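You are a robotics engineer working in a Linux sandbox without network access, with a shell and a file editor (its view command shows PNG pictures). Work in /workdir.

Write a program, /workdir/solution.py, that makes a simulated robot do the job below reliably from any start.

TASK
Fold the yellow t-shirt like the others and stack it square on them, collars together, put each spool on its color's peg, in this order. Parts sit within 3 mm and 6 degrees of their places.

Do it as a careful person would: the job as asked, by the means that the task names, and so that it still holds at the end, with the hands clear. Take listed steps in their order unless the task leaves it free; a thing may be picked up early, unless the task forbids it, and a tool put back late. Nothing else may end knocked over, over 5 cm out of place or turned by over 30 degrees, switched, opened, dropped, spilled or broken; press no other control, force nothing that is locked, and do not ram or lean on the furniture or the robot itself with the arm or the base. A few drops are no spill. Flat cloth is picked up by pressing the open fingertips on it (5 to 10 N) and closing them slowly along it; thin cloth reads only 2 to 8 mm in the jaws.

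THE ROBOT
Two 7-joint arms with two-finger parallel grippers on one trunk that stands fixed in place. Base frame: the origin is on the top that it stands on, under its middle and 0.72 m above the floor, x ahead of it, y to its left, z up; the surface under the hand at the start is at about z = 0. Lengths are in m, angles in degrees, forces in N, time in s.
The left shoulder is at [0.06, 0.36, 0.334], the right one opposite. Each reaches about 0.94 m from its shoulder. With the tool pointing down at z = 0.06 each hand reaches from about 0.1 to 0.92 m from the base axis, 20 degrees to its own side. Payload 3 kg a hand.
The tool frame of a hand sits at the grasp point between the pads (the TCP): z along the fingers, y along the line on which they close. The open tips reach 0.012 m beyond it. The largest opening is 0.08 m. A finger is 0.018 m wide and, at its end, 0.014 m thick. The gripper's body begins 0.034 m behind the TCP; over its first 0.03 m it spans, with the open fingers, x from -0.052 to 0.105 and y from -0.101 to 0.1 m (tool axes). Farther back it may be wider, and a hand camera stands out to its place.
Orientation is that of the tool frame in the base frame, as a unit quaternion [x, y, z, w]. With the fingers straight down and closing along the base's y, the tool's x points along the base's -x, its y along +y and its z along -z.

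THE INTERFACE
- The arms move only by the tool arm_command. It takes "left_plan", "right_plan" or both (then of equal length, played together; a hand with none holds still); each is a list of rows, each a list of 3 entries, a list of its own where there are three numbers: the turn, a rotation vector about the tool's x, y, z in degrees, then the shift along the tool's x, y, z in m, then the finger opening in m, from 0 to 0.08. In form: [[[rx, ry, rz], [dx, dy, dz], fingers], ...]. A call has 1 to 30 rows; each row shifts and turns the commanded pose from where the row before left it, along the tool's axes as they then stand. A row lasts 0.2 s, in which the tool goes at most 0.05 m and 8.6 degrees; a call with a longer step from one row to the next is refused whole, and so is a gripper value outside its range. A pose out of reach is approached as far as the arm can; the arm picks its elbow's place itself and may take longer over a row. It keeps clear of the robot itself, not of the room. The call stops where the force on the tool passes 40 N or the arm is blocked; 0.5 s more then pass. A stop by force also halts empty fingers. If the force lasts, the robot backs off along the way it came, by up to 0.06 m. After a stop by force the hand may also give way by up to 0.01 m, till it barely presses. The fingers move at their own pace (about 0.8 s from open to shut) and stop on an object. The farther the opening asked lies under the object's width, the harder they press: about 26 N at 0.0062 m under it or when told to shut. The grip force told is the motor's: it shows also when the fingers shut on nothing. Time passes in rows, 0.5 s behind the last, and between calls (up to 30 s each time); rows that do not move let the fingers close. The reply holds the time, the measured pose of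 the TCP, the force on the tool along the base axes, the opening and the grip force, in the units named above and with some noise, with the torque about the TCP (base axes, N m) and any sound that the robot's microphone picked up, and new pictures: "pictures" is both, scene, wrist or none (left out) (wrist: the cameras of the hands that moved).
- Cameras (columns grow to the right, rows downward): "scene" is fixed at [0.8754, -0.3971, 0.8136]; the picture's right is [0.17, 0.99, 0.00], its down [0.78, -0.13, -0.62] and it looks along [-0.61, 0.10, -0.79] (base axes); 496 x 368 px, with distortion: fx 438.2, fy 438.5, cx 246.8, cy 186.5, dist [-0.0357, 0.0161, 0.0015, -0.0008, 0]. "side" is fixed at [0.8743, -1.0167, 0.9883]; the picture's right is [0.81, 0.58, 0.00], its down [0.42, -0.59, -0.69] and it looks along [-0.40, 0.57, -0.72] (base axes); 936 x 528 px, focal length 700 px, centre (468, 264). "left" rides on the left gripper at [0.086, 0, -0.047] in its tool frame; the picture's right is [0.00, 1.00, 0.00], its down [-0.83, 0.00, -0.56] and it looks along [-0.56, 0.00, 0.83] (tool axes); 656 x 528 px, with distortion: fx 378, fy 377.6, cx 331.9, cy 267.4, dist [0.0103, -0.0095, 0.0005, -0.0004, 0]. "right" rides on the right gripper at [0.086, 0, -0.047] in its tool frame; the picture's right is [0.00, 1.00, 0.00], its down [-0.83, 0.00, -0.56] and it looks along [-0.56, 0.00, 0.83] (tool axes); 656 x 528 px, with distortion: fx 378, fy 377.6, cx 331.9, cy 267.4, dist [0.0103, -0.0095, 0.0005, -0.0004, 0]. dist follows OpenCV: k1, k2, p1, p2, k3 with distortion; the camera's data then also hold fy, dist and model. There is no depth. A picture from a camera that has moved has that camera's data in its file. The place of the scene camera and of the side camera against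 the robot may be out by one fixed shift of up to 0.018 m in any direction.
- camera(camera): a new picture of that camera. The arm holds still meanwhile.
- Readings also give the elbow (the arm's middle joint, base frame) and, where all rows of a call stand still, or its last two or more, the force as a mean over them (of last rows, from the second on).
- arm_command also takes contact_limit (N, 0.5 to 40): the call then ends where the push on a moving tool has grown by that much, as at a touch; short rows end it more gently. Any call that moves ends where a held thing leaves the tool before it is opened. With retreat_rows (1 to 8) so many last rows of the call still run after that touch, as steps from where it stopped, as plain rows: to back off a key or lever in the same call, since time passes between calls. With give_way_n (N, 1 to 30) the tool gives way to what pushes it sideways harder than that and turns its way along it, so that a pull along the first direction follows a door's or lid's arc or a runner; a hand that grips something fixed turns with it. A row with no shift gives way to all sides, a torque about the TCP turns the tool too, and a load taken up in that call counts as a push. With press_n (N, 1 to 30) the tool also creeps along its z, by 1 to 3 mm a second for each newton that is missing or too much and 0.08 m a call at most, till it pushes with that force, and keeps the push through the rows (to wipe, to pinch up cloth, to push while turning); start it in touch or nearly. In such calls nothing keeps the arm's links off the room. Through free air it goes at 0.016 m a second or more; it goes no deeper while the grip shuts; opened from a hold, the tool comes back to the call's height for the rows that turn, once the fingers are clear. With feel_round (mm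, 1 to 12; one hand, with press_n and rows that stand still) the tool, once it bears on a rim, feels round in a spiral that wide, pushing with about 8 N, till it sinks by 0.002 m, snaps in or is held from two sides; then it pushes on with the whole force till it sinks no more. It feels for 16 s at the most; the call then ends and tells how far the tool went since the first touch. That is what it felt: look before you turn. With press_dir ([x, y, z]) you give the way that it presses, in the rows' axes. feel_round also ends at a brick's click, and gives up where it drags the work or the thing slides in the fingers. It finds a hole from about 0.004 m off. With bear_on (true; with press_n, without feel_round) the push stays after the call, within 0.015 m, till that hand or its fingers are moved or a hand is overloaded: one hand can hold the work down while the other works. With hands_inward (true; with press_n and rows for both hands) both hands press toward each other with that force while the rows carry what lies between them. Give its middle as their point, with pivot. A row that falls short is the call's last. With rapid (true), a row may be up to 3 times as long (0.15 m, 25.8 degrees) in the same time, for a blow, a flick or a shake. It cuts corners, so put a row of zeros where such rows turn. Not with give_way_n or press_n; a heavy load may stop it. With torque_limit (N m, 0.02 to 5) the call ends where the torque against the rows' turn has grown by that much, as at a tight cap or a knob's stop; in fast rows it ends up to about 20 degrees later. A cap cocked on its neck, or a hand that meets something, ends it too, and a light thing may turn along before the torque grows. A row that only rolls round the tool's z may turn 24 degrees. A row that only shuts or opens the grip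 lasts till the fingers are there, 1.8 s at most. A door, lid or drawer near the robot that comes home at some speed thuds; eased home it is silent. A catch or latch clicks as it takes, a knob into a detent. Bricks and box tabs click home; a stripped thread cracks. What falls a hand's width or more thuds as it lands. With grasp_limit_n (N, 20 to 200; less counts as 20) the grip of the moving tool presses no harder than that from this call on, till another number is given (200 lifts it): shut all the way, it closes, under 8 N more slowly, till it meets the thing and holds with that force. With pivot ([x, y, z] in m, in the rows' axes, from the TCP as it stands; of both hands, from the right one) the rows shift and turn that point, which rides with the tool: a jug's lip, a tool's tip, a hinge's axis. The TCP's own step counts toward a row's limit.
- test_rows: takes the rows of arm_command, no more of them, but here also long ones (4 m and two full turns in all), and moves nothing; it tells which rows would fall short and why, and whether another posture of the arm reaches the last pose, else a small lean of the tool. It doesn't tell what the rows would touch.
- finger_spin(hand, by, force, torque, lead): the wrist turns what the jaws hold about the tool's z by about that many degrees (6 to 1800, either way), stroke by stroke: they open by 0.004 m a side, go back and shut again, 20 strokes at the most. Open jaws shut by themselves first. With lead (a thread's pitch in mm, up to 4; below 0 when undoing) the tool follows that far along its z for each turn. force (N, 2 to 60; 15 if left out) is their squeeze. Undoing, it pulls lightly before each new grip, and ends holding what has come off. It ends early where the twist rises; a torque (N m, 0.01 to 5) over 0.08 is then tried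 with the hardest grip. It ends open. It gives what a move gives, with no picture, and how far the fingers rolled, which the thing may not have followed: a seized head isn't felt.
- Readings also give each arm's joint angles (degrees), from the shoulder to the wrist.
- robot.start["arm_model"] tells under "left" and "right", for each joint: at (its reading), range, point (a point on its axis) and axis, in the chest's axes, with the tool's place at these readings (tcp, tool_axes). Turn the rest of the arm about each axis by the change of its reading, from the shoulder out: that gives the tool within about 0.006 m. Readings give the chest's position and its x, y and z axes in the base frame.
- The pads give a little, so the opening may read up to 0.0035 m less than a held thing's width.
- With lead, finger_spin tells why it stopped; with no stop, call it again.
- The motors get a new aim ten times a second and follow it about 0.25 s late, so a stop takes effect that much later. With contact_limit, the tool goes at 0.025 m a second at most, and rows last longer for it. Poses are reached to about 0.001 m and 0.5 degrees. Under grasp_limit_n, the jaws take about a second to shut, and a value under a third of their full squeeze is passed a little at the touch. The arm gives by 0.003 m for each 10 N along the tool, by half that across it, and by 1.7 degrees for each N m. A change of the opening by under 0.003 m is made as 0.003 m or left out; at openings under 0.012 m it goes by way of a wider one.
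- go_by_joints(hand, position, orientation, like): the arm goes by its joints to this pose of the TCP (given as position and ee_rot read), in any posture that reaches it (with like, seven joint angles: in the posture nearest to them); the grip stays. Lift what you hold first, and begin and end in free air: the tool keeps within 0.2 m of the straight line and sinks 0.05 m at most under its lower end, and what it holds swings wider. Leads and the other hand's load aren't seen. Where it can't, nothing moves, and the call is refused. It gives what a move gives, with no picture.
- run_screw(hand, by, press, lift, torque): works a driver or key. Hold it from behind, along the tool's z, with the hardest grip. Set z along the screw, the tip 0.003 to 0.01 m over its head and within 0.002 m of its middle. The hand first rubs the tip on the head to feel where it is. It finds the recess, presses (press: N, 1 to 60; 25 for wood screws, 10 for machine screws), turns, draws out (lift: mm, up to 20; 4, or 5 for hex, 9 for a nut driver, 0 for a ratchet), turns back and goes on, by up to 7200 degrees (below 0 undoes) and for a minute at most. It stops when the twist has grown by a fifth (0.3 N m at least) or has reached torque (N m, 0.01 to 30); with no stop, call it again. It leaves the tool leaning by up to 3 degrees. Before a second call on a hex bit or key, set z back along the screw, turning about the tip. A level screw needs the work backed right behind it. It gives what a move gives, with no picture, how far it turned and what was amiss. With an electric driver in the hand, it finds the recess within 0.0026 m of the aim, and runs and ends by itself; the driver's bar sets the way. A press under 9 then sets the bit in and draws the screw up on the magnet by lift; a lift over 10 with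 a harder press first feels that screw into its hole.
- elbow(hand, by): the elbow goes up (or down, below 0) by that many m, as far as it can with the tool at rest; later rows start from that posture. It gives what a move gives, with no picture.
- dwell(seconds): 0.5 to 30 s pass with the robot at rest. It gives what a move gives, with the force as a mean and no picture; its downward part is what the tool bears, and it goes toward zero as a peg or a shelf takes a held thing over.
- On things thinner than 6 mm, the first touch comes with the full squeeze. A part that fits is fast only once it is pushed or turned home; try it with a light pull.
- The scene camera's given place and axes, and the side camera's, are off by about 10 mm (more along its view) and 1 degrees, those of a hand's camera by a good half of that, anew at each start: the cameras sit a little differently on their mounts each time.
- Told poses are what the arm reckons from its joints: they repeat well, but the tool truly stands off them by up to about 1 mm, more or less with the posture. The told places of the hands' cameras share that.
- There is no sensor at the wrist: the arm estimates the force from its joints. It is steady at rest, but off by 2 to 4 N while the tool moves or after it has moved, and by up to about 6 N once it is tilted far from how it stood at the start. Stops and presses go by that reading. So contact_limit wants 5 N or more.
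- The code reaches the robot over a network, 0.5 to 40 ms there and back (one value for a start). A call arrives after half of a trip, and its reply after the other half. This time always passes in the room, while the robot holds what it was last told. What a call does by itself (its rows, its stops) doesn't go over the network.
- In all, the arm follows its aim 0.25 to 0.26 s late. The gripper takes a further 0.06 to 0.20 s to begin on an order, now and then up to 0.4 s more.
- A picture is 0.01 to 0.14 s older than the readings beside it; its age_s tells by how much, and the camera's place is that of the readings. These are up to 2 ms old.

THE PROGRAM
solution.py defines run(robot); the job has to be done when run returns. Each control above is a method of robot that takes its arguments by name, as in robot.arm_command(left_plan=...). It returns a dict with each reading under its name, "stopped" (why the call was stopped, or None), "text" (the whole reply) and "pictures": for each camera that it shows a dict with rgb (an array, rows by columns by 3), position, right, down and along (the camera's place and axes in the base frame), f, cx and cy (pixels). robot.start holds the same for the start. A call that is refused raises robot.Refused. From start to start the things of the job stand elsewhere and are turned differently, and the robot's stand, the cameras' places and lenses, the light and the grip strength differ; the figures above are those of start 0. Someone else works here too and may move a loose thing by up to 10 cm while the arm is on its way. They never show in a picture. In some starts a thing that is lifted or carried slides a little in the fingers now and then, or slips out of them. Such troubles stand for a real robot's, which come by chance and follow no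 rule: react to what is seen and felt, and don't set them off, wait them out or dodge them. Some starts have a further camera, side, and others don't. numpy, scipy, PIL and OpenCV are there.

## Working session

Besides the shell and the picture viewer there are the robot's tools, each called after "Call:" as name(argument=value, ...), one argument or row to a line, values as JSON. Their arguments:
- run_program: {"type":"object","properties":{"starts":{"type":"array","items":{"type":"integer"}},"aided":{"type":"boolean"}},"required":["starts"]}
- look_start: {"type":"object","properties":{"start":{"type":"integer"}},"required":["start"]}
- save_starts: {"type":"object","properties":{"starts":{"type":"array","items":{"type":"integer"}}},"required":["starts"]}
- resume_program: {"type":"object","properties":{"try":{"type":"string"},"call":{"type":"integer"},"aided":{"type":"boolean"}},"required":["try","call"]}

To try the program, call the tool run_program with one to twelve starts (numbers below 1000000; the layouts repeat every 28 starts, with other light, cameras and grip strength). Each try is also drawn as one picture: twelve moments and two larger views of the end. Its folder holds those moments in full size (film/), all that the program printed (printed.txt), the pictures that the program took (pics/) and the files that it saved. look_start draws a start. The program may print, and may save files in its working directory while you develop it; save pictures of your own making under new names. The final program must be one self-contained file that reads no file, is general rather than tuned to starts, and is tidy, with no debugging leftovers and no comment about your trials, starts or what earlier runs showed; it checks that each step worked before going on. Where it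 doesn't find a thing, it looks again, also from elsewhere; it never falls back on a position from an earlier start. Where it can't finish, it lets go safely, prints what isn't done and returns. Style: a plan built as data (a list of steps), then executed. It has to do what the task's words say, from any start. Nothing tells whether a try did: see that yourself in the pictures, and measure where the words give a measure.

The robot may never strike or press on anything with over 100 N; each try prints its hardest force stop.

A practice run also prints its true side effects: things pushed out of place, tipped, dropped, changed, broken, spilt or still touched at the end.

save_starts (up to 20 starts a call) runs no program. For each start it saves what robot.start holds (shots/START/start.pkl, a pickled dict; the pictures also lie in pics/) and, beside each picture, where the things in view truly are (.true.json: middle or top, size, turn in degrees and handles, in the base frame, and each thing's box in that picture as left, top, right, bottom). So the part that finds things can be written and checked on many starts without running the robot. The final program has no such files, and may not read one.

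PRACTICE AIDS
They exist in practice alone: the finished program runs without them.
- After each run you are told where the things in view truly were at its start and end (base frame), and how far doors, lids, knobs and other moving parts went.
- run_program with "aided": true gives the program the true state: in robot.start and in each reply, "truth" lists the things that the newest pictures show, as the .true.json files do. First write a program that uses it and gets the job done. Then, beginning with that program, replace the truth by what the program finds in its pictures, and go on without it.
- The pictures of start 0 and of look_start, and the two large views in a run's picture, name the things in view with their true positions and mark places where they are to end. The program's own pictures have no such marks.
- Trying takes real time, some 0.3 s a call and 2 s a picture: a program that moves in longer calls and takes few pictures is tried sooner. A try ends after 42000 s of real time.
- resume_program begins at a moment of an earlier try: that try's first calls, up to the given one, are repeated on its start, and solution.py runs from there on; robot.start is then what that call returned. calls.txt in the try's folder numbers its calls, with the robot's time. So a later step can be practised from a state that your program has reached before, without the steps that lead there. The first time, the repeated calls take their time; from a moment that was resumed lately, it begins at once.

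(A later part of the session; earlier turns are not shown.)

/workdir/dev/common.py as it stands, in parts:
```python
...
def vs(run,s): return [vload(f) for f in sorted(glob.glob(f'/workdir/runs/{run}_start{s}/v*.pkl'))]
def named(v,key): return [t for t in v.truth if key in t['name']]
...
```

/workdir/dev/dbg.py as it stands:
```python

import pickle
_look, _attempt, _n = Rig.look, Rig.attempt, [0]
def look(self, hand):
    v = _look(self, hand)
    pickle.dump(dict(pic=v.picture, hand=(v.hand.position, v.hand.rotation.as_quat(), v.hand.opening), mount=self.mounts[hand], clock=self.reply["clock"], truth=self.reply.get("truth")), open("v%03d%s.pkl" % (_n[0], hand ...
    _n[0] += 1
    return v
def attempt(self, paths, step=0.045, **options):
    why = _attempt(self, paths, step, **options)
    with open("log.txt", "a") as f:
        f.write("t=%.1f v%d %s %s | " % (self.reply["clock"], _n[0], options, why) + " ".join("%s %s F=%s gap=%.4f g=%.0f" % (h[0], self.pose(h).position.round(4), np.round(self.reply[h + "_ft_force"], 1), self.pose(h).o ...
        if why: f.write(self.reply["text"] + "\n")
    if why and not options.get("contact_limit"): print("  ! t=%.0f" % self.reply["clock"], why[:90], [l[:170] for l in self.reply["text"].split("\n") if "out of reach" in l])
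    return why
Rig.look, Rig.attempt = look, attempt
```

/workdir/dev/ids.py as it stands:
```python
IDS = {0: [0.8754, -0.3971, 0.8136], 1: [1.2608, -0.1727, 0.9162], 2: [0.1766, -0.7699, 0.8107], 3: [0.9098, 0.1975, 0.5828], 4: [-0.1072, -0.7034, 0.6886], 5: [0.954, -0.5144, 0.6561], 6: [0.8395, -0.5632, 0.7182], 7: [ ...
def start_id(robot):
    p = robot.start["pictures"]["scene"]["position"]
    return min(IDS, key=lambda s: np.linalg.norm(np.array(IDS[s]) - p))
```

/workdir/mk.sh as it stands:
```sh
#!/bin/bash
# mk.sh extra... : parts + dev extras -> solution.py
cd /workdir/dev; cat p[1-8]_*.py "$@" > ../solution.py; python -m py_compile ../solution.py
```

Call:
run_program(
  starts=[0,5,13,22],
  aided=true,
)

```text
start 0: the program ran to its end; ended at 92 s after 79 calls; force stops 0; side effects: none; picture: runs/016_start0/film.png
truly, at the start (base frame, m): yellow t-shirt middle [0.356, -0.155, 0.002], its own corners (two of the hem, then the upper outer ends) [[0.587, 0.012, 0.002], [0.588, -0.321, 0.002], [0.241, -0.407, 0.003], [0.241, 0.097, 0.003]], the middle of its top edge [0.153, -0.155, 0.002], 100% lying open; red darning spool middle [0.464, -0.394, 0.022], turned 51.0 degrees; green darning spool middle [0.381, -0.367, 0.022], turned 131.0 degrees; white darning spool middle [0.436, -0.514, 0.022], turned 121.0 degrees; blue darning spool middle [0.53, -0.477, 0.022], turned -44.0 degrees; orange darning spool middle [0.394, -0.683, 0.022], turned -78.0 degrees; purple darning spool middle [0.517, -0.661, 0.022], turned -88.0 degrees; spool peg board middle [0.28, -0.54, 0.029], turned 90.0 degrees; folded blue t-shirt middle [0.449, 0.257, 0.031], turned 111.0 degrees; folded green t-shirt middle [0.446, 0.264, 0.01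], turned 109.0 degrees
truly, at the end (base frame, m): yellow t-shirt middle [0.356, -0.155, 0.002], its own corners (two of the hem, then the upper outer ends) [[0.587, 0.012, 0.002], [0.588, -0.321, 0.002], [0.241, -0.407, 0.003], [0.241, 0.097, 0.003]], the middle of its top edge [0.153, -0.155, 0.002], 100% lying open; red darning spool middle [0.464, -0.394, 0.022], turned 51.0 degrees; green darning spool middle [0.248, -0.54, 0.044], turned 161.0 degrees; white darning spool middle [0.436, -0.514, 0.022], turned 121.0 degrees; blue darning spool middle [0.53, -0.477, 0.022], turned -44.0 degrees; orange darning spool middle [0.394, -0.683, 0.022], turned -78.0 degrees; purple darning spool middle [0.517, -0.661, 0.022], turned -88.0 degrees; spool peg board middle [0.281, -0.54, 0.029], turned 90.0 degrees; folded blue t-shirt middle [0.449, 0.257, 0.031], turned 111.0 degrees; folded green t-shirt middle [0.446, 0.264, 0.01], turned 109.0 degrees
    survey 3 [] 0
put the green spool on its peg, attempt 1: test drop 0.0 t=57
    survey 3 [('gr', [0.267, -0.554, 0.043], None)] 0
[True]

start 5: the program ran to its end; ended at 124 s after 93 calls; force stops 0; side effects: none; picture: runs/016_start5/film.png
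truly, at the start (base frame, m): yellow t-shirt middle [0.356, -0.055, 0.002], its own corners (two of the hem, then the upper outer ends) [[0.587, 0.112, 0.002], [0.588, -0.221, 0.002], [0.241, -0.307, 0.003], [0.241, 0.197, 0.003]], the middle of its top edge [0.153, -0.055, 0.002], 100% lying open; red darning spool middle [0.582, -0.36, 0.022], turned -160.0 degrees; green darning spool middle [0.494, -0.487, 0.022], turned -3.0 degrees; white darning spool middle [0.466, -0.373, 0.022], turned -101.0 degrees; blue darning spool middle [0.398, -0.324, 0.022], turned 62.0 degrees; orange darning spool middle [0.425, -0.447, 0.022], turned -74.0 degrees; purple darning spool middle [0.559, -0.502, 0.022], turned -155.0 degrees; spool peg board middle [0.28, -0.44, 0.029], turned 90.0 degrees; folded blue t-shirt middle [0.467, 0.276, 0.031], turned 90.0 degrees
truly, at the end (base frame, m): yellow t-shirt middle [0.356, -0.055, 0.002], its own corners (two of the hem, then the upper outer ends) [[0.587, 0.112, 0.002], [0.588, -0.221, 0.002], [0.241, -0.307, 0.003], [0.241, 0.197, 0.003]], the middle of its top edge [0.154, -0.055, 0.002], 100% lying open; red darning spool middle [0.582, -0.36, 0.022], turned -160.0 degrees; green darning spool middle [0.247, -0.439, 0.044], turned 65.0 degrees; white darning spool middle [0.466, -0.373, 0.022], turned -101.0 degrees; blue darning spool middle [0.398, -0.324, 0.022], turned 62.0 degrees; orange darning spool middle [0.425, -0.447, 0.022], turned -74.0 degrees; purple darning spool middle [0.559, -0.502, 0.022], turned -155.0 degrees; spool peg board middle [0.279, -0.44, 0.029], turned 90.0 degrees; folded blue t-shirt middle [0.467, 0.276, 0.031], turned 90.0 degrees; folded green t-shirt middle [0.468, 0.285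, 0.01], turned 87.0 degrees
    survey 3 [] 0
put the green spool on its peg, attempt 1: test drop 0.05 t=55
    survey 3 [('gr', [0.422, -0.536, 0.016], 6)] 0
    lying [ 0.423 -0.536  0.016] 6 pitch -4 open 0.044 room 0.007
[True]

start 13: the program ran to its end; ended at 125 s after 92 calls; force stops 0; side effects: none; picture: runs/016_start13/film.png
truly, at the start (base frame, m): yellow t-shirt middle [0.356, -0.155, 0.002], its own corners (two of the hem, then the upper outer ends) [[0.587, 0.012, 0.002], [0.588, -0.321, 0.002], [0.241, -0.407, 0.003], [0.241, 0.097, 0.003]], the middle of its top edge [0.153, -0.155, 0.002], 100% lying open; red darning spool middle [0.498, -0.409, 0.022], turned 47.0 degrees; green darning spool middle [0.382, -0.528, 0.022], turned 101.0 degrees; white darning spool middle [0.49, -0.603, 0.022], turned -109.0 degrees; blue darning spool middle [0.436, -0.626, 0.022], turned 173.0 degrees; orange darning spool middle [0.563, -0.408, 0.022], turned -101.0 degrees; purple darning spool middle [0.361, -0.408, 0.022], turned 109.0 degrees; spool peg board middle [0.28, -0.54, 0.029], turned 90.0 degrees
truly, at the end (base frame, m): 
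    survey 3 [] 0
put the green spool on its peg, attempt 1: test drop 0.09 t=55
    survey 3 [('gr', [0.413, -0.574, 0.016], 54)] 0
    lying [ 0.414 -0.575  0.016] 54 pitch -4 open 0.044 room 0.007
[True]

start 22: the program ran to its end; ended at 132 s after 99 calls; force stops 0; side effects: none; picture: runs/016_start22/film.png
truly, at the start (base frame, m): yellow t-shirt middle [0.356, -0.055, 0.002], its own corners (two of the hem, then the upper outer ends) [[0.587, 0.112, 0.002], [0.587, -0.221, 0.002], [0.241, -0.307, 0.003], [0.241, 0.197, 0.003]], the middle of its top edge [0.153, -0.055, 0.002], 100% lying open; red darning spool middle [0.431, -0.301, 0.022], turned 9.0 degrees; green darning spool middle [0.442, -0.441, 0.022], turned -98.0 degrees; white darning spool middle [0.412, -0.356, 0.022], turned 70.0 degrees; blue darning spool middle [0.5, -0.467, 0.022], turned 35.0 degrees; orange darning spool middle [0.535, -0.376, 0.022], turned 108.0 degrees; purple darning spool middle [0.545, -0.302, 0.022], turned -79.0 degrees; spool peg board middle [0.28, -0.44, 0.029], turned 90.0 degrees
truly, at the end (base frame, m): yellow t-shirt middle [0.356, -0.055, 0.002], its own corners (two of the hem, then the upper outer ends) [[0.587, 0.112, 0.002], [0.587, -0.221, 0.002], [0.241, -0.307, 0.003], [0.241, 0.197, 0.003]], the middle of its top edge [0.153, -0.055, 0.002], 100% lying open; red darning spool middle [0.431, -0.301, 0.022], turned 9.0 degrees; green darning spool middle [0.247, -0.44, 0.044], turned -70.0 degrees; white darning spool middle [0.415, -0.355, 0.022], turned 68.0 degrees; blue darning spool middle [0.5, -0.467, 0.022], turned 35.0 degrees; orange darning spool middle [0.535, -0.376, 0.022], turned 108.0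 degrees; purple darning spool middle [0.545, -0.302, 0.022], turned -79.0 degrees; spool peg board middle [0.28, -0.44, 0.029], turned 90.0 degrees; folded blue t-shirt middle [0.369, 0.363, 0.031], turned 95.0 degrees; folded green t-shirt middle [0.367, 0.369, 0.01], turned 92.0 degrees
    survey 3 [] 0
put the green spool on its peg, attempt 1: the spools no longer stand where they did t=47
    survey 3 [] 0
put the green spool on its peg, attempt 2: test drop 0.12 t=73
    survey 3 [] 0
    feel 2 0.0346
    feel 5 0.0337
  ! t=130 stopped in row 10 (right hand): it sank and bears again, or is held from two sides; the co []
[True]
```

```bash
cd /workdir/dev && python - <<'E'
from common import *
v=vs('016',13)[-1]; print([(t['name'],t['centre'],t['tilt']) for t in named(v,'green dar')])
E
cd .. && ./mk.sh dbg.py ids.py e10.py
```

```text
[]
```

Call:
run_program(
  starts=[0,4,9,13,2,5,11,18,1,3,8,25],
  aided=true,
)

```text
start 0: the program ran to its end; ended at 356 s after 272 calls; force stops 0; side effects: none; picture: runs/017_start0/film.png
truly, at the start (base frame, m): yellow t-shirt middle [0.356, -0.155, 0.002], its own corners (two of the hem, then the upper outer ends) [[0.587, 0.012, 0.002], [0.588, -0.321, 0.002], [0.241, -0.407, 0.003], [0.241, 0.097, 0.003]], the middle of its top edge [0.153, -0.155, 0.002], 100% lying open; red darning spool middle [0.464, -0.394, 0.022], turned 51.0 degrees; green darning spool middle [0.381, -0.367, 0.022], turned 131.0 degrees; white darning spool middle [0.436, -0.514, 0.022], turned 121.0 degrees; blue darning spool middle [0.53, -0.477, 0.022], turned -44.0 degrees; orange darning spool middle [0.394, -0.683, 0.022], turned -78.0 degrees; purple darning spool middle [0.517, -0.661,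 0.022], turned -88.0 degrees; spool peg board middle [0.28, -0.54, 0.029], turned 90.0 degrees; folded blue t-shirt middle [0.449, 0.257, 0.031], turned 111.0 degrees; folded green t-shirt middle [0.446, 0.264, 0.01], turned 109.0 degrees
truly, at the end (base frame, m): yellow t-shirt middle [0.456, 0.259, 0.054], its own corners (two of the hem, then the upper outer ends) [[0.383, 0.169, 0.048], [0.359, 0.245, 0.047], [0.414, 0.209, 0.049], [0.392, 0.283, 0.059]], the middle of its top edge [0.359, 0.207, 0.044], 28% lying open; red darning spool middle [0.249, -0.591, 0.044], turned 23.0 degrees; green darning spool middle [0.249, -0.538, 0.044], turned 101.0 degrees; white darning spool middle [0.249, -0.484, 0.044], turned 110.0 degrees; blue darning spool middle [0.315, -0.591, 0.044], turned -74.0 degrees; orange darning spool middle [0.315, -0.538, 0.044], turned -109.0 degrees; purple darning spool middle [0.315, -0.484, 0.044], turned -98.0 degrees; folded blue t-shirt middle [0.449, 0.257, 0.031], turned 111.0 degrees; folded green t-shirt middle [0.446, 0.264, 0.01], turned 109.0 degrees; spool peg board middle [0.282, -0.538, 0.029], turned 90.0 degrees
   strip -2.2 [-0.085  0.085] [-0.085  0.087] [-0.088  0.088]
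   gaps [0.0065, 0.0063] spread [ 0.043 -0.043]
   lean 20 (30, 0)
   packet [-0.005 -0.015] [0.002 0.011] [array([-0.104,  0.101]), array([-0.083,  0.09 ])]
    survey 3 [] 0
put the green spool on its peg, attempt 1: test drop 0.0 t=214
    survey 3 [('gr', [0.26, -0.559, 0.043], None)] 0
put the orange spool on its peg, attempt 1: test drop 0.09 t=302
    survey 3 [] 0

start 4: the program ran to its end; ended at 613 s after 420 calls; force stops 0; side effects: reel red on the floor; picture: runs/017_start4/film.png
truly, at the start (base frame, m): yellow t-shirt middle [0.356, -0.055, 0.002], its own corners (two of the hem, then the upper outer ends) [[0.587, 0.112, 0.002], [0.588, -0.221, 0.002], [0.241, -0.307, 0.003], [0.241, 0.197, 0.003]], the middle of its top edge [0.153, -0.055, 0.002], 100% lying open; red darning spool middle [0.297, -0.572, 0.022], turned -10.0 degrees; green darning spool middle [0.414, -0.278, 0.022], turned -115.0 degrees; white darning spool middle [0.458, -0.509, 0.022], turned -118.0 degrees; blue darning spool middle [0.414, -0.39, 0.022], turned -59.0 degrees; orange darning spool middle [0.388, -0.496, 0.022], turned -176.0 degrees; purple darning spool middle [0.583, -0.278, 0.022], turned -47.0 degrees; spool peg board middle [0.28, -0.44, 0.029], turned 90.0 degrees
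truly, at the end (base frame, m): yellow t-shirt middle [0.418, 0.354, 0.055], its own corners (two of the hem, then the upper outer ends) [[0.364, 0.266, 0.05], [0.311, 0.336, 0.044], [0.375, 0.309, 0.047], [0.381, 0.34, 0.069]], the middle of its top edge [0.336, 0.285, 0.043], 28% lying open; red darning spool middle [0.443, -0.411, -0.704], turned 62.0 degrees; green darning spool middle [0.247, -0.442, 0.044], turned -126.0 degrees; white darning spool middle [0.248, -0.388, 0.044], turned -140.0 degrees; blue darning spool middle [0.312, -0.495, 0.044], turned -95.0 degrees; orange darning spool middle [0.313, -0.442, 0.044], turned 173.0 degrees; purple darning spool middle [0.314, -0.388, 0.044], turned 134.0 degrees; folded blue t-shirt middle [0.405, 0.348, 0.031], turned 120.0 degrees; folded green t-shirt middle [0.403, 0.36, 0.01], turned 118.0 degrees; spool peg board middle [0.28, -0.441, 0.029], turned 90.0 degrees
   strip -1.7 [-0.089  0.089] [-0.092  0.091] [-0.088  0.089]
   gaps [0.0066, 0.0064] spread [ 0.044 -0.044]
   lean 20 (30, -20)
   packet [ 0.001 -0.014] [0.008 0.014] [array([-0.105,  0.104]), array([-0.087,  0.087])]
    survey 3 [] 0
put the red spool on its peg, attempt 1: test drop 0.03 t=213
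    survey 7 [] 1
put the red spool on its peg, attempt 2: the spool is nowhere to be seen t=259
    survey 7 [] 1
put the red spool on its peg, attempt 3: the spool is nowhere to be seen t=310
    survey 4 [('re', [0.48, -0.667, 0.016], 0)] 0
    lying [ 0.475 -0.691  0.016] 0 pitch -4 open 0.044 room 0.007
put the red spool on its peg, attempt 4: the spool is not in the fingers t=361
    survey 4 [('re', [0.48, -0.667, 0.016], 0)] 0
    lying [ 0.475 -0.69   0.016] 0 pitch -4 open 0.044 room 0.007
put the red spool on its peg, attempt 5: the spool is not in the fingers t=408
    survey 4 [('re', [0.48, -0.668, 0.016], 0)] 0
put the purple spool on its peg, attempt 1: test drop 0.09 t=504
    survey 7 [('pu', [0.369, -0.441, 0.016], 72)] 1
    lying [ 0.367 -0.44   0.016] 72 pitch 20 open 0.056 room 0.002
    lying [ 0.414 -0.057  0.016] 42 pitch -4 open 0.044 room 0.007
Not done: put the red spool on its peg

start 9: the program ran to its end; ended at 459 s after 333 calls; force stops 0; side effects: none; picture: runs/017_start9/film.png
truly, at the start (base frame, m): yellow t-shirt middle [0.356, -0.055, 0.002], its own corners (two of the hem, then the upper outer ends) [[0.587, 0.112, 0.002], [0.588, -0.221, 0.002], [0.241, -0.307, 0.003], [0.241, 0.197, 0.003]], the middle of its top edge [0.153, -0.055, 0.002], 100% lying open; red darning spool middle [0.532, -0.457, 0.022], turned 122.0 degrees; green darning spool middle [0.439, -0.272, 0.022], turned 99.0 degrees; white darning spool middle [0.406, -0.59, 0.022], turned 104.0 degrees; blue darning spool middle [0.431, -0.38, 0.022], turned 109.0 degrees; orange darning spool middle [0.428, -0.437, 0.022], turned 84.0 degrees; purple darning spool middle [0.552, -0.337, 0.022], turned -178.0 degrees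; spool peg board middle [0.28, -0.44, 0.029], turned 90.0 degrees
truly, at the end (base frame, m): yellow t-shirt middle [0.375, 0.35, 0.057], its own corners (two of the hem, then the upper outer ends) [[0.325, 0.281, 0.045], [0.282, 0.332, 0.044], [0.333, 0.294, 0.046], [0.326, 0.381, 0.066]], the middle of its top edge [0.259, 0.326, 0.043], 28% lying open; red darning spool middle [0.246, -0.495, 0.044], turned 91.0 degrees; green darning spool middle [0.243, -0.442, 0.044], turned 26.0 degrees; white darning spool middle [0.241, -0.388, 0.044], turned 94.0 degrees; blue darning spool middle [0.312, -0.492, 0.044], turned 79.0 degrees; orange darning spool middle [0.309, -0.438, 0.044], turned 112.0 degrees; purple darning spool middle [0.306, -0.384, 0.044], turned 180.0 degrees; folded blue t-shirt middle [0.364, 0.338, 0.031], turned 103.0 degrees; folded green t-shirt middle [0.362, 0.34, 0.01], turned 100.0 degrees; spool peg board middle [0.276, -0.44, 0.029], turned 93.0 degrees
   strip 0.5 [-0.083  0.083] [-0.085  0.084] [-0.077  0.077]
   thin [0.005, 0.0043]
   thin [0.0069, 0.004]
   gaps [0.0066, 0.0043] spread [ 0.048 -0.054]
   lean 20 (30, 0)
   packet [-0.007 -0.012] [0.006 0.017] [array([-0.08 ,  0.106]), array([-0.083,  0.087])]
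    survey 3 [] 0
    feel 2 0.0337
  ! t=254 a pose is out of reach ["right hand out of reach, approached as far as the arm can: row 10 (row 10: the arm would meet the robot's body; short by 0.0 m and 0.0 degrees)"]
put the green spool on its peg, attempt 1: test drop 0.06 t=269
    survey 3 [('gr', [0.29, -0.457, 0.043], None)] 0
  ! t=293 stopped in row 2 (right hand): the held thing left the tool; the commanded pose is now the []
put the green spool on its peg, attempt 2: stopped in row 2 (right hand): the held thing left the tool; the commanded pose is now  t=293
    survey 3 [('gr', [0.291, -0.459, 0.043], None)] 0
  ! t=375 stopped in row 3 (right hand): the held thing left the tool; the commanded pose is now the []
put the orange spool on its peg, attempt 1: stopped in row 3 (right hand): the held thing left the tool; the commanded pose is now t=375
    survey 3 [] 0
put the orange spool on its peg, attempt 2: test drop 0.12 t=401
    survey 3 [] 0

start 13: the program ran to its end; ended at 829 s after 503 calls; force stops 1, the hardest at 51 N; side effects: reel green on the floor; picture: runs/017_start13/film.png
truly, at the start (base frame, m): yellow t-shirt middle [0.356, -0.155, 0.002], its own corners (two of the hem, then the upper outer ends) [[0.587, 0.012, 0.002], [0.588, -0.321, 0.002], [0.241, -0.407, 0.003], [0.241, 0.097, 0.003]], the middle of its top edge [0.153, -0.155, 0.002], 100% lying open; red darning spool middle [0.498, -0.409, 0.022], turned 47.0 degrees; green darning spool middle [0.382, -0.528, 0.022], turned 101.0 degrees; white darning spool middle [0.49, -0.603, 0.022], turned -109.0 degrees; blue darning spool middle [0.436, -0.626, 0.022], turned 173.0 degrees; orange darning spool middle [0.563, -0.408, 0.022], turned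 -101.0 degrees; purple darning spool middle [0.361, -0.408, 0.022], turned 109.0 degrees; spool peg board middle [0.28, -0.54, 0.029], turned 90.0 degrees
truly, at the end (base frame, m): yellow t-shirt middle [0.35, 0.224, 0.055], its own corners (two of the hem, then the upper outer ends) [[0.265, 0.177, 0.046], [0.247, 0.276, 0.043], [0.283, 0.183, 0.048], [0.317, 0.261, 0.062]], the middle of its top edge [0.236, 0.221, 0.043], 28% lying open; red darning spool middle [0.248, -0.595, 0.044], turned 47.0 degrees; green darning spool middle [0.408, -1.006, -0.704], turned 20.0 degrees; white darning spool middle [0.249, -0.488, 0.044], turned -131.0 degrees; blue darning spool middle [0.315, -0.595, 0.044], turned -174.0 degrees; orange darning spool middle [0.315, -0.542, 0.044], turned -120.0 degrees; purple darning spool middle [0.133, 0.037, 0.016], turned 103.0 degrees; folded blue t-shirt middle [0.334, 0.218, 0.031], turned 88.0 degrees; folded green t-shirt middle [0.336, 0.229, 0.01], turned 85.0 degrees; spool peg board middle [0.282, -0.541, 0.029], turned 90.0 degrees
   strip 0.1 [-0.081  0.081] [-0.088  0.083] [-0.076  0.076]
   thin [0.0037, 0.0035]
   thin [0.0053, 0.0035]
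  ! t=155 stopped in row 3 (right hand): the force on the tool passed its limit at 51 N (the reading []
lay the shirt folded on the pile, attempt 1: stopped in row 3 (right hand): the force on the tool passed its limit at 51 N (the re t=155
   thin [0.0065, 0.0047]
   thin [0.0065, 0.0045]
   gaps [0.0063, 0.004] spread [ 0.037 -0.053]
   lean 35 (30, 0)
   packet [-0.003 -0.009] [0.01  0.016] [array([-0.093,  0.106]), array([-0.086,  0.085])]
    survey 3 [] 0
put the green spool on its peg, attempt 1: test drop 0.09 t=282
    survey 7 [] 1
put the green spool on its peg, attempt 2: the spool is nowhere to be seen t=327
    survey 7 [] 1
put the green spool on its peg, attempt 3: the spool is nowhere to be seen t=381
    survey 7 [] 1
put the green spool on its peg, attempt 4: the spool is nowhere to be seen t=430
    survey 7 [] 1
put the green spool on its peg, attempt 5: the spool is nowhere to be seen t=476
    survey 7 [] 1
put the purple spool on its peg, attempt 1: test drop 0.12 t=598
    survey 7 [('pu', [0.385, -0.464, 0.016], -72)] 1
    lying [ 0.381 -0.466  0.016] -72 pitch 0 open 0.056 room 0.007
  ! t=658 a pose is out of reach ["right hand out of reach, approached as far as the arm can: row 6 (row 6: the arm would meet the robot's body; short by 0.019 m and 0.0 degrees)"]
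put the purple spool on its peg, attempt 2: a pose is out of reach t=658
  ! t=659 a pose is out of reach ["right hand out of reach, approached as far as the arm can: row 1 (row 1: the arm would meet the robot's body; short by 0.027 m and 0.0 degrees)"]
put the purple spool on its peg, recovery: a pose is out of reach
    survey 7 [] 2
put the purple spool on its peg, attempt 3: the spool is nowhere to be seen t=710
    survey 7 [] 2
put the purple spool on its peg, attempt 4: the spool is nowhere to be seen t=766
    survey 7 [] 2
put the purple spool on its peg, attempt 5: the spool is nowhere to be seen t=819
Not done: put the green spool on its peg
Not done: put the purple spool on its peg

start 2: the program ran to its end; ended at 590 s after 395 calls; force stops 0; side effects: none; picture: runs/017_start2/film.png
truly, at the start (base frame, m): yellow t-shirt middle [0.356, -0.105, 0.002], its own corners (two of the hem, then the upper outer ends) [[0.587, 0.062, 0.002], [0.588, -0.271, 0.002], [0.241, -0.357, 0.003], [0.241, 0.147, 0.003]], the middle of its top edge [0.153, -0.105, 0.002], 100% lying open; red darning spool middle [0.378, -0.332, 0.022], turned 78.0 degrees; green darning spool middle [0.38, -0.545, 0.022], turned -74.0 degrees; white darning spool middle [0.469, -0.354, 0.022], turned 131.0 degrees; blue darning spool middle [0.448, -0.455, 0.022], turned 10.0 degrees; orange darning spool middle [0.409, -0.394, 0.022], turned -118.0 degrees; purple darning spool middle [0.421, -0.599, 0.022], turned -20.0 degrees; spool peg board middle [0.28, -0.49, 0.029], turned 90.0 degrees; folded blue t-shirt middle [0.431, 0.284, 0.031], turned 113.0 degrees
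truly, at the end (base frame, m): yellow t-shirt middle [0.442, 0.289, 0.056], its own corners (two of the hem, then the upper outer ends) [[0.393, 0.225, 0.056], [0.343, 0.277, 0.047], [0.404, 0.258, 0.047], [0.387, 0.289, 0.054]], the middle of its top edge [0.344, 0.238, 0.043], 28% lying open; red darning spool middle [0.247, -0.542, 0.044], turned 51.0 degrees; green darning spool middle [0.248, -0.489, 0.044], turned 83.0 degrees; white darning spool middle [0.249, -0.435, 0.044], turned 119.0 degrees; blue darning spool middle [0.312, -0.544, 0.044], turned -19.0 degrees; orange darning spool middle [0.313, -0.491, 0.044], turned 89.0 degrees; purple darning spool middle [0.314, -0.437, 0.044], turned -31.0 degrees; folded blue t-shirt middle [0.431, 0.284, 0.031], turned 113.0 degrees; folded green t-shirt middle [0.429, 0.292, 0.01], turned 110.0 degrees; spool peg board middle [0.28, -0.489, 0.029], turned 89.0 degrees
   strip 0.4 [-0.089  0.089] [-0.09  0.09] [-0.089  0.09 ]
   gaps [0.0063, 0.0069] spread [ 0.046 -0.046]
   lean 20 (30, 0)
   packet [-0.002 -0.009] [0.003 0.015] [array([-0.089,  0.105]), array([-0.087,  0.089])]
    survey 3 [] 0
put the green spool on its peg, attempt 1: test drop 0.12 t=212
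    survey 3 [('gr', [0.38, -0.498, 0.016], 0)] 0
    lying [ 0.38  -0.497  0.016] 0 pitch -4 open 0.044 room 0.004
  ! t=253 stopped in row 16 (right hand): the held thing left the tool; the commanded pose is now th []
put the green spool on its peg, attempt 2: stopped in row 16 (right hand): the held thing left the tool; the commanded pose is now t=253
    survey 6 [('gr', [0.496, -0.082, 0.016], 0)] 0
    lying [ 0.497 -0.081  0.016] 6 pitch -4 open 0.044 room 0.007
    feel 2 0.0342
put the orange spool on its peg, attempt 1: test drop 0.16 t=405
    survey 3 [('or', [0.4, -0.371, 0.016], -78)] 0
    lying [ 0.401 -0.37   0.016] -72 pitch -4 open 0.044 room 0.007
  ! t=464 stopped in row 16 (right hand): the held thing left the tool; the commanded pose is now th []
put the orange spool on its peg, attempt 2: stopped in row 16 (right hand): the held thing left the tool; the commanded pose is no t=464
    survey 3 [('or', [0.347, -0.385, 0.016], -48)] 0
    lying [ 0.348 -0.385  0.016] -42 pitch 0 open 0.056 room 0.007
  ! t=502 a pose is out of reach ['right hand out of reach, approached as far as the arm can: row 10 (row 10: the arm would meet the other arm; short by 0.028 m and 0.0 degrees)']
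put the orange spool on its peg, attempt 3: a pose is out of reach t=502
  ! t=504 a pose is out of reach ["right hand out of reach, approached as far as the arm can: row 1 (row 1: the arm would meet the robot's body; short by 0.028 m and 0.0 degrees)"]
put the orange spool on its peg, recovery: a pose is out of reach
    survey 3 [('or', [0.384, -0.386, 0.016], 0)] 0
    lying [ 0.383 -0.384  0.016] 0 pitch -4 open 0.044 room 0.007

start 5: the program ran to its end; ended at 1101 s after 653 calls; force stops 0; side effects: none; picture: runs/017_start5/film.png
truly, at the start (base frame, m): yellow t-shirt middle [0.356, -0.055, 0.002], its own corners (two of the hem, then the upper outer ends) [[0.587, 0.112, 0.002], [0.588, -0.221, 0.002], [0.241, -0.307, 0.003], [0.241, 0.197, 0.003]], the middle of its top edge [0.153, -0.055, 0.002], 100% lying open; red darning spool middle [0.582, -0.36, 0.022], turned -160.0 degrees; green darning spool middle [0.494, -0.487, 0.022], turned -3.0 degrees; white darning spool middle [0.466, -0.373, 0.022], turned -101.0 degrees; blue darning spool middle [0.398, -0.324, 0.022], turned 62.0 degrees; orange darning spool middle [0.425, -0.447, 0.022], turned -74.0 degrees; purple darning spool middle [0.559, -0.502, 0.022], turned -155.0 degrees; spool peg board middle [0.28, -0.44, 0.029], turned 90.0 degrees; folded blue t-shirt middle [0.467, 0.276, 0.031], turned 90.0 degrees
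truly, at the end (base frame, m): yellow t-shirt middle [0.479, 0.27, 0.055], its own corners (two of the hem, then the upper outer ends) [[0.387, 0.21, 0.046], [0.381, 0.295, 0.05], [0.443, 0.25, 0.052], [0.419, 0.318, 0.063]], the middle of its top edge [0.366, 0.263, 0.043], 27% lying open; red darning spool middle [0.246, -0.495, 0.044], turned -155.0 degrees; green darning spool middle [0.293, 0.174, 0.016], turned -71.0 degrees; white darning spool middle [0.245, -0.387, 0.044], turned -105.0 degrees; blue darning spool middle [0.311, -0.494, 0.044], turned 63.0 degrees; orange darning spool middle [0.311, -0.44, 0.044], turned 165.0 degrees; purple darning spool middle [0.189, -0.055, 0.016], turned -75.0 degrees; folded blue t-shirt middle [0.467, 0.276, 0.031], turned 90.0 degrees; folded green t-shirt middle [0.468, 0.285, 0.01], turned 87.0 degrees; spool peg board middle [0.278, -0.44, 0.029], turned 90.0 degrees
stand where they did t=365
    survey 6 [('gr', [0.373, -0.074, 0.016], 18), ('or', [0.409, -0.056, 0.016], 24)] 0
    lying [ 0.37  -0.079  0.016] 18 pitch -4 open 0.044 room 0.007
put the green spool on its peg, attempt 4: the spools no longer stand where they did t=438
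    survey 6 [('gr', [0.392, -0.092, 0.016], 12), ('or', [0.424, -0.038, 0.016], -60)] 0
    lying [ 0.387 -0.077  0.016] 18 pitch -4 open 0.044 room 0.007
put the green spool on its peg, attempt 5: the spools no longer stand where they did t=510
    survey 7 [('gr', [0.38, -0.053, 0.016], 12), ('or', [0.46, -0.026, 0.016], -60)] 0
put the blue spool on its peg, attempt 1: the spools no longer stand where they did t=584
    survey 7 [('gr', [0.382, -0.053, 0.016], 12), ('or', [0.461, -0.026, 0.016], -66)] 0
    lying [ 0.462 -0.026  0.016] -60 pitch -4 open 0.044 room 0.007
  ! t=667 stopped in row 4 (right hand): the held thing left the tool; the commanded pose is now the []
put the orange spool on its peg, attempt 1: stopped in row 4 (right hand): the held thing left the tool; the commanded pose is now t=667
    survey 6 [('gr', [0.381, -0.051, 0.016], 18), ('or', [0.42, -0.023, 0.016], -42)] 0
    lying [ 0.419 -0.032  0.016] -48 pitch 0 open 0.056 room 0.007
    lying [ 0.411 -0.053  0.016] 42 pitch 30 open 0.044 room 0.003
put the orange spool on its peg, attempt 2: the spool could not be stood up t=758
    survey 7 [('gr', [0.298, 0.167, 0.016], 24), ('or', [0.422, -0.05, 0.016], -42)] 0
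    lying [ 0.419 -0.06   0.016] -78 pitch -4 open 0.044 room 0.007
  ! t=857 stopped in row 3 (right hand): the held thing left the tool; the commanded pose is now the []
put the purple spool on its peg, attempt 1: stopped in row 3 (right hand): the held thing left the tool; the commanded pose is now t=857
    survey 7 [('gr', [0.297, 0.169, 0.016], 18), ('pu', [0.579, -0.543, 0.016], -60)] 0
    lying [ 0.581 -0.538  0.016] -54 pitch -4 open 0.044 room 0.007
put the purple spool on its peg, attempt 2: test drop 0.16 t=944
    survey 7 [('gr', [0.297, 0.169, 0.016], 18)] 1
put the purple spool on its peg, attempt 3: the spool is nowhere to be seen t=992
    survey 7 [('gr', [0.297, 0.167, 0.016], 24)] 1
put the purple spool on its peg, attempt 4: the spool is nowhere to be seen t=1040
    survey 7 [('gr', [0.297, 0.167, 0.016], 24)] 1
put the purple spool on its peg, attempt 5: the spool is nowhere to be seen t=1092
Not done: put the green spool on its peg
Not done: put the purple spool on its peg

start 11: the program ran to its end; ended at 384 s after 274 calls; force stops 0; side effects: none; picture: runs/017_start11/film.png
truly, at the start (base frame, m): yellow t-shirt middle [0.356, -0.055, 0.002], its own corners (two of the hem, then the upper outer ends) [[0.587, 0.112, 0.002], [0.588, -0.221, 0.002], [0.241, -0.307, 0.003], [0.241, 0.197, 0.003]], the middle of its top edge [0.153, -0.055, 0.002], 100% lying open; red darning spool middle [0.533, -0.512, 0.022], turned 157.0 degrees; green darning spool middle [0.453, -0.437, 0.022], turned -174.0 degrees; white darning spool middle [0.396, -0.436, 0.022], turned -58.0 degrees; blue darning spool middle [0.542, -0.345, 0.022], turned -69.0 degrees; orange darning spool middle [0.506, -0.435, 0.022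], turned 170.0 degrees; purple darning spool middle [0.348, -0.568, 0.022], turned 56.0 degrees; spool peg board middle [0.28, -0.44, 0.029], turned 90.0 degrees
truly, at the end (base frame, m): yellow t-shirt middle [0.345, 0.339, 0.055], its own corners (two of the hem, then the upper outer ends) [[0.255, 0.311, 0.051], [0.26, 0.386, 0.055], [0.285, 0.324, 0.048], [0.29, 0.372, 0.06]], the middle of its top edge [0.233, 0.327, 0.043], 29% lying open; red darning spool middle [0.242, -0.498, 0.044], turned 150.0 degrees; green darning spool middle [0.243, -0.444, 0.044], turned -164.0 degrees; white darning spool middle [0.243, -0.39, 0.044], turned -76.0 degrees; blue darning spool middle [0.307, -0.499, 0.044], turned -73.0 degrees; orange darning spool middle [0.308, -0.445, 0.044], turned 175.0 degrees; purple darning spool middle [0.309, -0.39, 0.044], turned 24.0 degrees; folded blue t-shirt middle [0.338, 0.342, 0.031], turned 85.0 degrees; folded green t-shirt middle [0.34, 0.355, 0.01], turned 82.0 degrees; spool peg board middle [0.275, -0.444, 0.029], turned 89.0 degrees
   strip 0.3 [-0.089  0.089] [-0.088  0.09 ] [-0.087  0.088]
   gaps [0.0076, 0.0059] spread [ 0.043 -0.043]
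   lean 20 (30, 0)
   packet [-0.012 -0.02 ] [0.005 0.012] [array([-0.108,  0.1  ]), array([-0.089,  0.085])]
    survey 3 [] 0
put the green spool on its peg, attempt 1: test drop 0.0 t=207
    survey 3 [('gr', [0.261, -0.455, 0.043], None)] 0
    feel 2 0.0224
  ! t=276 a pose is out of reach ["right hand out of reach, approached as far as the arm can: row 10 (row 10: the arm would meet the robot's body; short by 0.0 m and 0.0 degrees)"]
put the orange spool on its peg, attempt 1: test drop 0.0 t=309
    survey 3 [('or', [0.323, -0.461, 0.043], None)] 0
    feel 2 0.0336

start 18: the program ran to its end; ended at 405 s after 298 calls; force stops 2, the hardest at 59 N; side effects: none; picture: runs/017_start18/film.png
truly, at the start (base frame, m): yellow t-shirt middle [0.356, -0.155, 0.002], its own corners (two of the hem, then the upper outer ends) [[0.587, 0.012, 0.002], [0.588, -0.321, 0.002], [0.241, -0.407, 0.003], [0.241, 0.097, 0.003]], the middle of its top edge [0.153, -0.155, 0.002], 100% lying open; red darning spool middle [0.542, -0.532, 0.022], turned -177.0 degrees; green darning spool middle [0.523, -0.593, 0.022], turned -128.0 degrees; white darning spool middle [0.417, -0.57, 0.022], turned 19.0 degrees; blue darning spool middle [0.548, -0.38, 0.022], turned 132.0 degrees; orange darning spool middle [0.381, -0.348, 0.022], turned -30.0 degrees; purple darning spool middle [0.366, -0.682, 0.022], turned 154.0 degrees; spool peg board middle [0.28, -0.54, 0.029], turned 90.0 degrees
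truly, at the end (base frame, m): yellow t-shirt middle [0.358, -0.084, 0.011], its own corners (two of the hem, then the upper outer ends) [[0.592, -0.072, 0.002], [0.557, -0.113, 0.022], [0.245, -0.115, 0.001], [0.251, -0.028, 0.018]], the middle of its top edge [0.174, -0.096, 0.002], 35% lying open; red darning spool middle [0.247, -0.591, 0.044], turned -178.0 degrees; green darning spool middle [0.247, -0.537, 0.044], turned -156.0 degrees; white darning spool middle [0.247, -0.483, 0.044], turned -1.0 degrees; blue darning spool middle [0.313, -0.592, 0.044], turned 102.0 degrees; orange darning spool middle [0.313, -0.538, 0.044], turned -48.0 degrees; purple darning spool middle [0.313, -0.483, 0.044], turned 162.0 degrees; folded blue t-shirt middle [0.399, 0.258, 0.031], turned 68.0 degrees; folded green t-shirt middle [0.405, 0.261, 0.01], turned 66.0 degrees; spool peg board middle [0.279, -0.537, 0.029], turned 90.0 degrees
  ! t=121 a pose is out of reach ['left hand out of reach, approached as far as the arm can: row 6 (row 6: the arm would meet the other arm; short by 0.016 m and 0.0 degrees)']
fold the shirt's right side in, attempt 1: a pose is out of reach t=121
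  ! t=124 a pose is out of reach ['left hand out of reach, approached as far as the arm can: row 1 (row 1: the arm would meet the other arm; short by 0.037 m and 0.0 degrees)']
   strip -2.4 [-0.076  0.077] [-0.071  0.074] [-0.04   0.044]
  ! t=165 stopped in row 5 (right hand): the force on the tool passed its limit at 58 N (the reading []
lay the shirt folded on the pile, attempt 1: stopped in row 5 (right hand): the force on the tool passed its limit at 58 N (the re t=165
  ! t=181 stopped in row 5 (left hand): the force on the tool passed its limit at 59 N (the readings []
lay the shirt folded on the pile, attempt 2: stopped in row 5 (left hand): the force on the tool passed its limit at 59 N (the rea t=181
    survey 3 [] 0
put the red spool on its peg, attempt 1: the spools no longer stand where they did t=205
    survey 3 [] 0
put the white spool on its peg, attempt 1: test drop 0.03 t=252
    survey 3 [('wh', [0.278, -0.497, 0.043], None)] 0
    feel 2 0.0331
put the purple spool on its peg, attempt 1: test drop 0.0 t=351
  ! t=360 a pose is out of reach ['right hand out of reach, approached as far as the arm can: row 5 (row 5: joint 1 at its end (1 is at the shoulder); short by 0.006 m and 1.0 degrees)']
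    survey 3 [('pu', [0.329, -0.499, 0.043], None)] 0
Not done: lay the shirt folded on the pile
Not done: have the shirt square on the pile
Not done: second

start 1: the program ran to its end; ended at 550 s after 482 calls; force stops 0; side effects: none; picture: runs/017_start1/film.png
truly, at the start (base frame, m): yellow t-shirt middle [0.356, -0.055, 0.002], its own corners (two of the hem, then the upper outer ends) [[0.587, 0.112, 0.002], [0.588, -0.221, 0.002], [0.241, -0.307, 0.003], [0.241, 0.197, 0.003]], the middle of its top edge [0.153, -0.055, 0.002], 100% lying open; red darning spool middle [0.383, -0.364, 0.022], turned 115.0 degrees; green darning spool middle [0.455, -0.48, 0.022], turned -65.0 degrees; white darning spool middle [0.54, -0.314, 0.022], turned -90.0 degrees; blue darning spool middle [0.477, -0.255, 0.022], turned 69.0 degrees; orange darning spool middle [0.529, -0.548, 0.022], turned -21.0 degrees; purple darning spool middle [0.566, -0.41, 0.022], turned -144.0 degrees; spool peg board middle [0.28, -0.44, 0.029], turned 90.0 degrees
truly, at the end (base frame, m): yellow t-shirt middle [0.462, 0.339, 0.054], its own corners (two of the hem, then the upper outer ends) [[0.367, 0.299, 0.051], [0.366, 0.374, 0.051], [0.385, 0.334, 0.048], [0.423, 0.367, 0.062]], the middle of its top edge [0.352, 0.329, 0.044], 28% lying open; red darning spool middle [0.248, -0.492, 0.044], turned 85.0 degrees; green darning spool middle [0.249, -0.439, 0.044], turned -125.0 degrees; white darning spool middle [0.249, -0.385, 0.044], turned -103.0 degrees; blue darning spool middle [0.484, -0.251, 0.022], turned 71.0 degrees; orange darning spool middle [0.533, -0.048, 0.016], turned 100.0 degrees; purple darning spool middle [0.315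, -0.385, 0.044], turned -155.0 degrees; folded blue t-shirt middle [0.453, 0.335, 0.031], turned 88.0 degrees; folded green t-shirt middle [0.454, 0.346, 0.01], turned 85.0 degrees; spool peg board middle [0.282, -0.439, 0.029], turned 90.0 degrees
by 0.029 m and 7.0 degrees)']
  ! t=525 a pose is out of reach ['right hand out of reach, approached as far as the arm can: row 1 (row 1: joint 5, 6 at its end (1 is at the shoulder); short by 0.034 m and 7.0 degrees)']
  ! t=527 a pose is out of reach ['right hand out of reach, approached as far as the arm can: row 1 (row 1: joint 5, 6 at its end (1 is at the shoulder); short by 0.027 m and 7.0 degrees)']
  ! t=529 a pose is out of reach ['right hand out of reach, approached as far as the arm can: row 1 (row 1: joint 5, 6 at its end (1 is at the shoulder); short by 0.038 m and 7.0 degrees)']
  ! t=531 a pose is out of reach ['right hand out of reach, approached as far as the arm can: row 1 (row 1: joint 5, 6 at its end (1 is at the shoulder); short by 0.033 m and 7.0 degrees)']
put the blue spool on its peg, attempt 4: the board is not in view t=532
  ! t=535 a pose is out of reach ['right hand out of reach, approached as far as the arm can: row 1 (row 1: joint 5, 6 at its end (1 is at the shoulder); short by 0.033 m and 8.0 degrees)']
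  ! t=537 a pose is out of reach ['right hand out of reach, approached as far as the arm can: row 1 (row 1: joint 5, 6 at its end (1 is at the shoulder); short by 0.034 m and 7.0 degrees)']
  ! t=539 a pose is out of reach ['right hand out of reach, approached as far as the arm can: row 1 (row 1: joint 5, 6 at its end (1 is at the shoulder); short by 0.025 m and 7.0 degrees)']
  ! t=541 a pose is out of reach ['right hand out of reach, approached as far as the arm can: row 1 (row 1: joint 5, 6 at its end (1 is at the shoulder); short by 0.041 m and 7.0 degrees)']
  ! t=544 a pose is out of reach ['right hand out of reach, approached as far as the arm can: row 1 (row 1: joint 5, 6 at its end (1 is at the shoulder); short by 0.031 m and 7.0 degrees)']
put the blue spool on its peg, attempt 5: the board is not in view t=545
  ! t=547 a pose is out of reach ['right hand out of reach, approached as far as the arm can: row 1 (row 1: joint 5, 6 at its end (1 is at the shoulder); short by 0.036 m and 7.0 degrees)']
take the hands away, attempt 1: a pose is out of reach t=547
  ! t=550 a pose is out of reach ['right hand out of reach, approached as far as the arm can: row 1 (row 1: joint 5, 6 at its end (1 is at the shoulder); short by 0.036 m and 7.0 degrees)']
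take the hands away, attempt 2: a pose is out of reach t=550
Not done: put the orange spool on its peg
Not done: put the blue spool on its peg
Not done: take the hands away

start 3: the program ran to its end; ended at 552 s after 477 calls; force stops 3, the hardest at 117 N; side effects: none; picture: runs/017_start3/film.png
truly, at the start (base frame, m): yellow t-shirt middle [0.356, -0.055, 0.002], its own corners (two of the hem, then the upper outer ends) [[0.587, 0.112, 0.002], [0.588, -0.221, 0.002], [0.241, -0.307, 0.003], [0.241, 0.197, 0.003]], the middle of its top edge [0.153, -0.055, 0.002], 100% lying open; red darning spool middle [0.47, -0.419, 0.022], turned 114.0 degrees; green darning spool middle [0.554, -0.365, 0.022], turned 23.0 degrees; white darning spool middle [0.39, -0.553, 0.022], turned -169.0 degrees; blue darning spool middle [0.414, -0.479, 0.022], turned -99.0 degrees; orange darning spool middle [0.431, -0.349, 0.022], turned -119.0 degrees; purple darning spool middle [0.58, -0.475, 0.022], turned 50.0 degrees; spool peg board middle [0.28, -0.44, 0.029], turned 90.0 degrees
truly, at the end (base frame, m): yellow t-shirt middle [0.368, 0.338, 0.054], its own corners (two of the hem, then the upper outer ends) [[0.291, 0.273, 0.053], [0.271, 0.325, 0.056], [0.325, 0.289, 0.051], [0.325, 0.369, 0.054]], the middle of its top edge [0.27, 0.288, 0.043], 27% lying open; red darning spool middle [0.246, -0.494, 0.044], turned 85.0 degrees; green darning spool middle [0.246, -0.44, 0.044], turned -5.0 degrees; white darning spool middle [0.246, -0.387, 0.044], turned -179.0 degrees; blue darning spool middle [0.416, -0.48, 0.022], turned -99.0 degrees; orange darning spool middle [0.367, -0.405, 0.016], turned 156.0 degrees; purple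 darning spool middle [0.312, -0.386, 0.044], turned 44.0 degrees; spool peg board middle [0.279, -0.44, 0.029], turned 90.0 degrees; folded blue t-shirt middle [0.359, 0.331, 0.031], turned 109.0 degrees; folded green t-shirt middle [0.357, 0.337, 0.01], turned 107.0 degrees
rvey 3 [('or', [0.367, -0.403, 0.016], 60)] 0
put the blue spool on its peg, attempt 3: a place is out of reach t=499
  ! t=510 a pose is out of reach ['right hand out of reach, approached as far as the arm can: row 1 (row 1: joint 5, 6 at its end (1 is at the shoulder); short by 0.007 m and 7.0 degrees)']
  ! t=512 a pose is out of reach ['right hand out of reach, approached as far as the arm can: row 1 (row 1: joint 5, 6 at its end (1 is at the shoulder); short by 0.023 m and 7.0 degrees)']
  ! t=514 a pose is out of reach ['right hand out of reach, approached as far as the arm can: row 1 (row 1: joint 5, 6 at its end (1 is at the shoulder); short by 0.017 m and 7.0 degrees)']
  ! t=517 a pose is out of reach ['right hand out of reach, approached as far as the arm can: row 1 (row 1: joint 5, 6 at its end (1 is at the shoulder); short by 0.018 m and 7.0 degrees)']
    survey 3 [('or', [0.367, -0.403, 0.016], 60)] 0
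put the blue spool on its peg, attempt 4: a place is out of reach t=518
  ! t=531 a pose is out of reach ['right hand out of reach, approached as far as the arm can: row 1 (row 1: joint 5, 6 at its end (1 is at the shoulder); short by 0.007 m and 7.0 degrees)']
  ! t=533 a pose is out of reach ['right hand out of reach, approached as far as the arm can: row 1 (row 1: joint 5, 6 at its end (1 is at the shoulder); short by 0.023 m and 7.0 degrees)']
  ! t=535 a pose is out of reach ['right hand out of reach, approached as far as the arm can: row 1 (row 1: joint 5, 6 at its end (1 is at the shoulder); short by 0.017 m and 7.0 degrees)']
  ! t=538 a pose is out of reach ['right hand out of reach, approached as far as the arm can: row 1 (row 1: joint 5, 6 at its end (1 is at the shoulder); short by 0.018 m and 7.0 degrees)']
    survey 3 [('or', [0.369, -0.403, 0.016], 60)] 0
put the blue spool on its peg, attempt 5: a place is out of reach t=539
  ! t=550 a pose is out of reach ['right hand out of reach, approached as far as the arm can: row 1 (row 1: joint 5, 6 at its end (1 is at the shoulder); short by 0.015 m and 7.0 degrees)']
take the hands away, attempt 1: a pose is out of reach t=550
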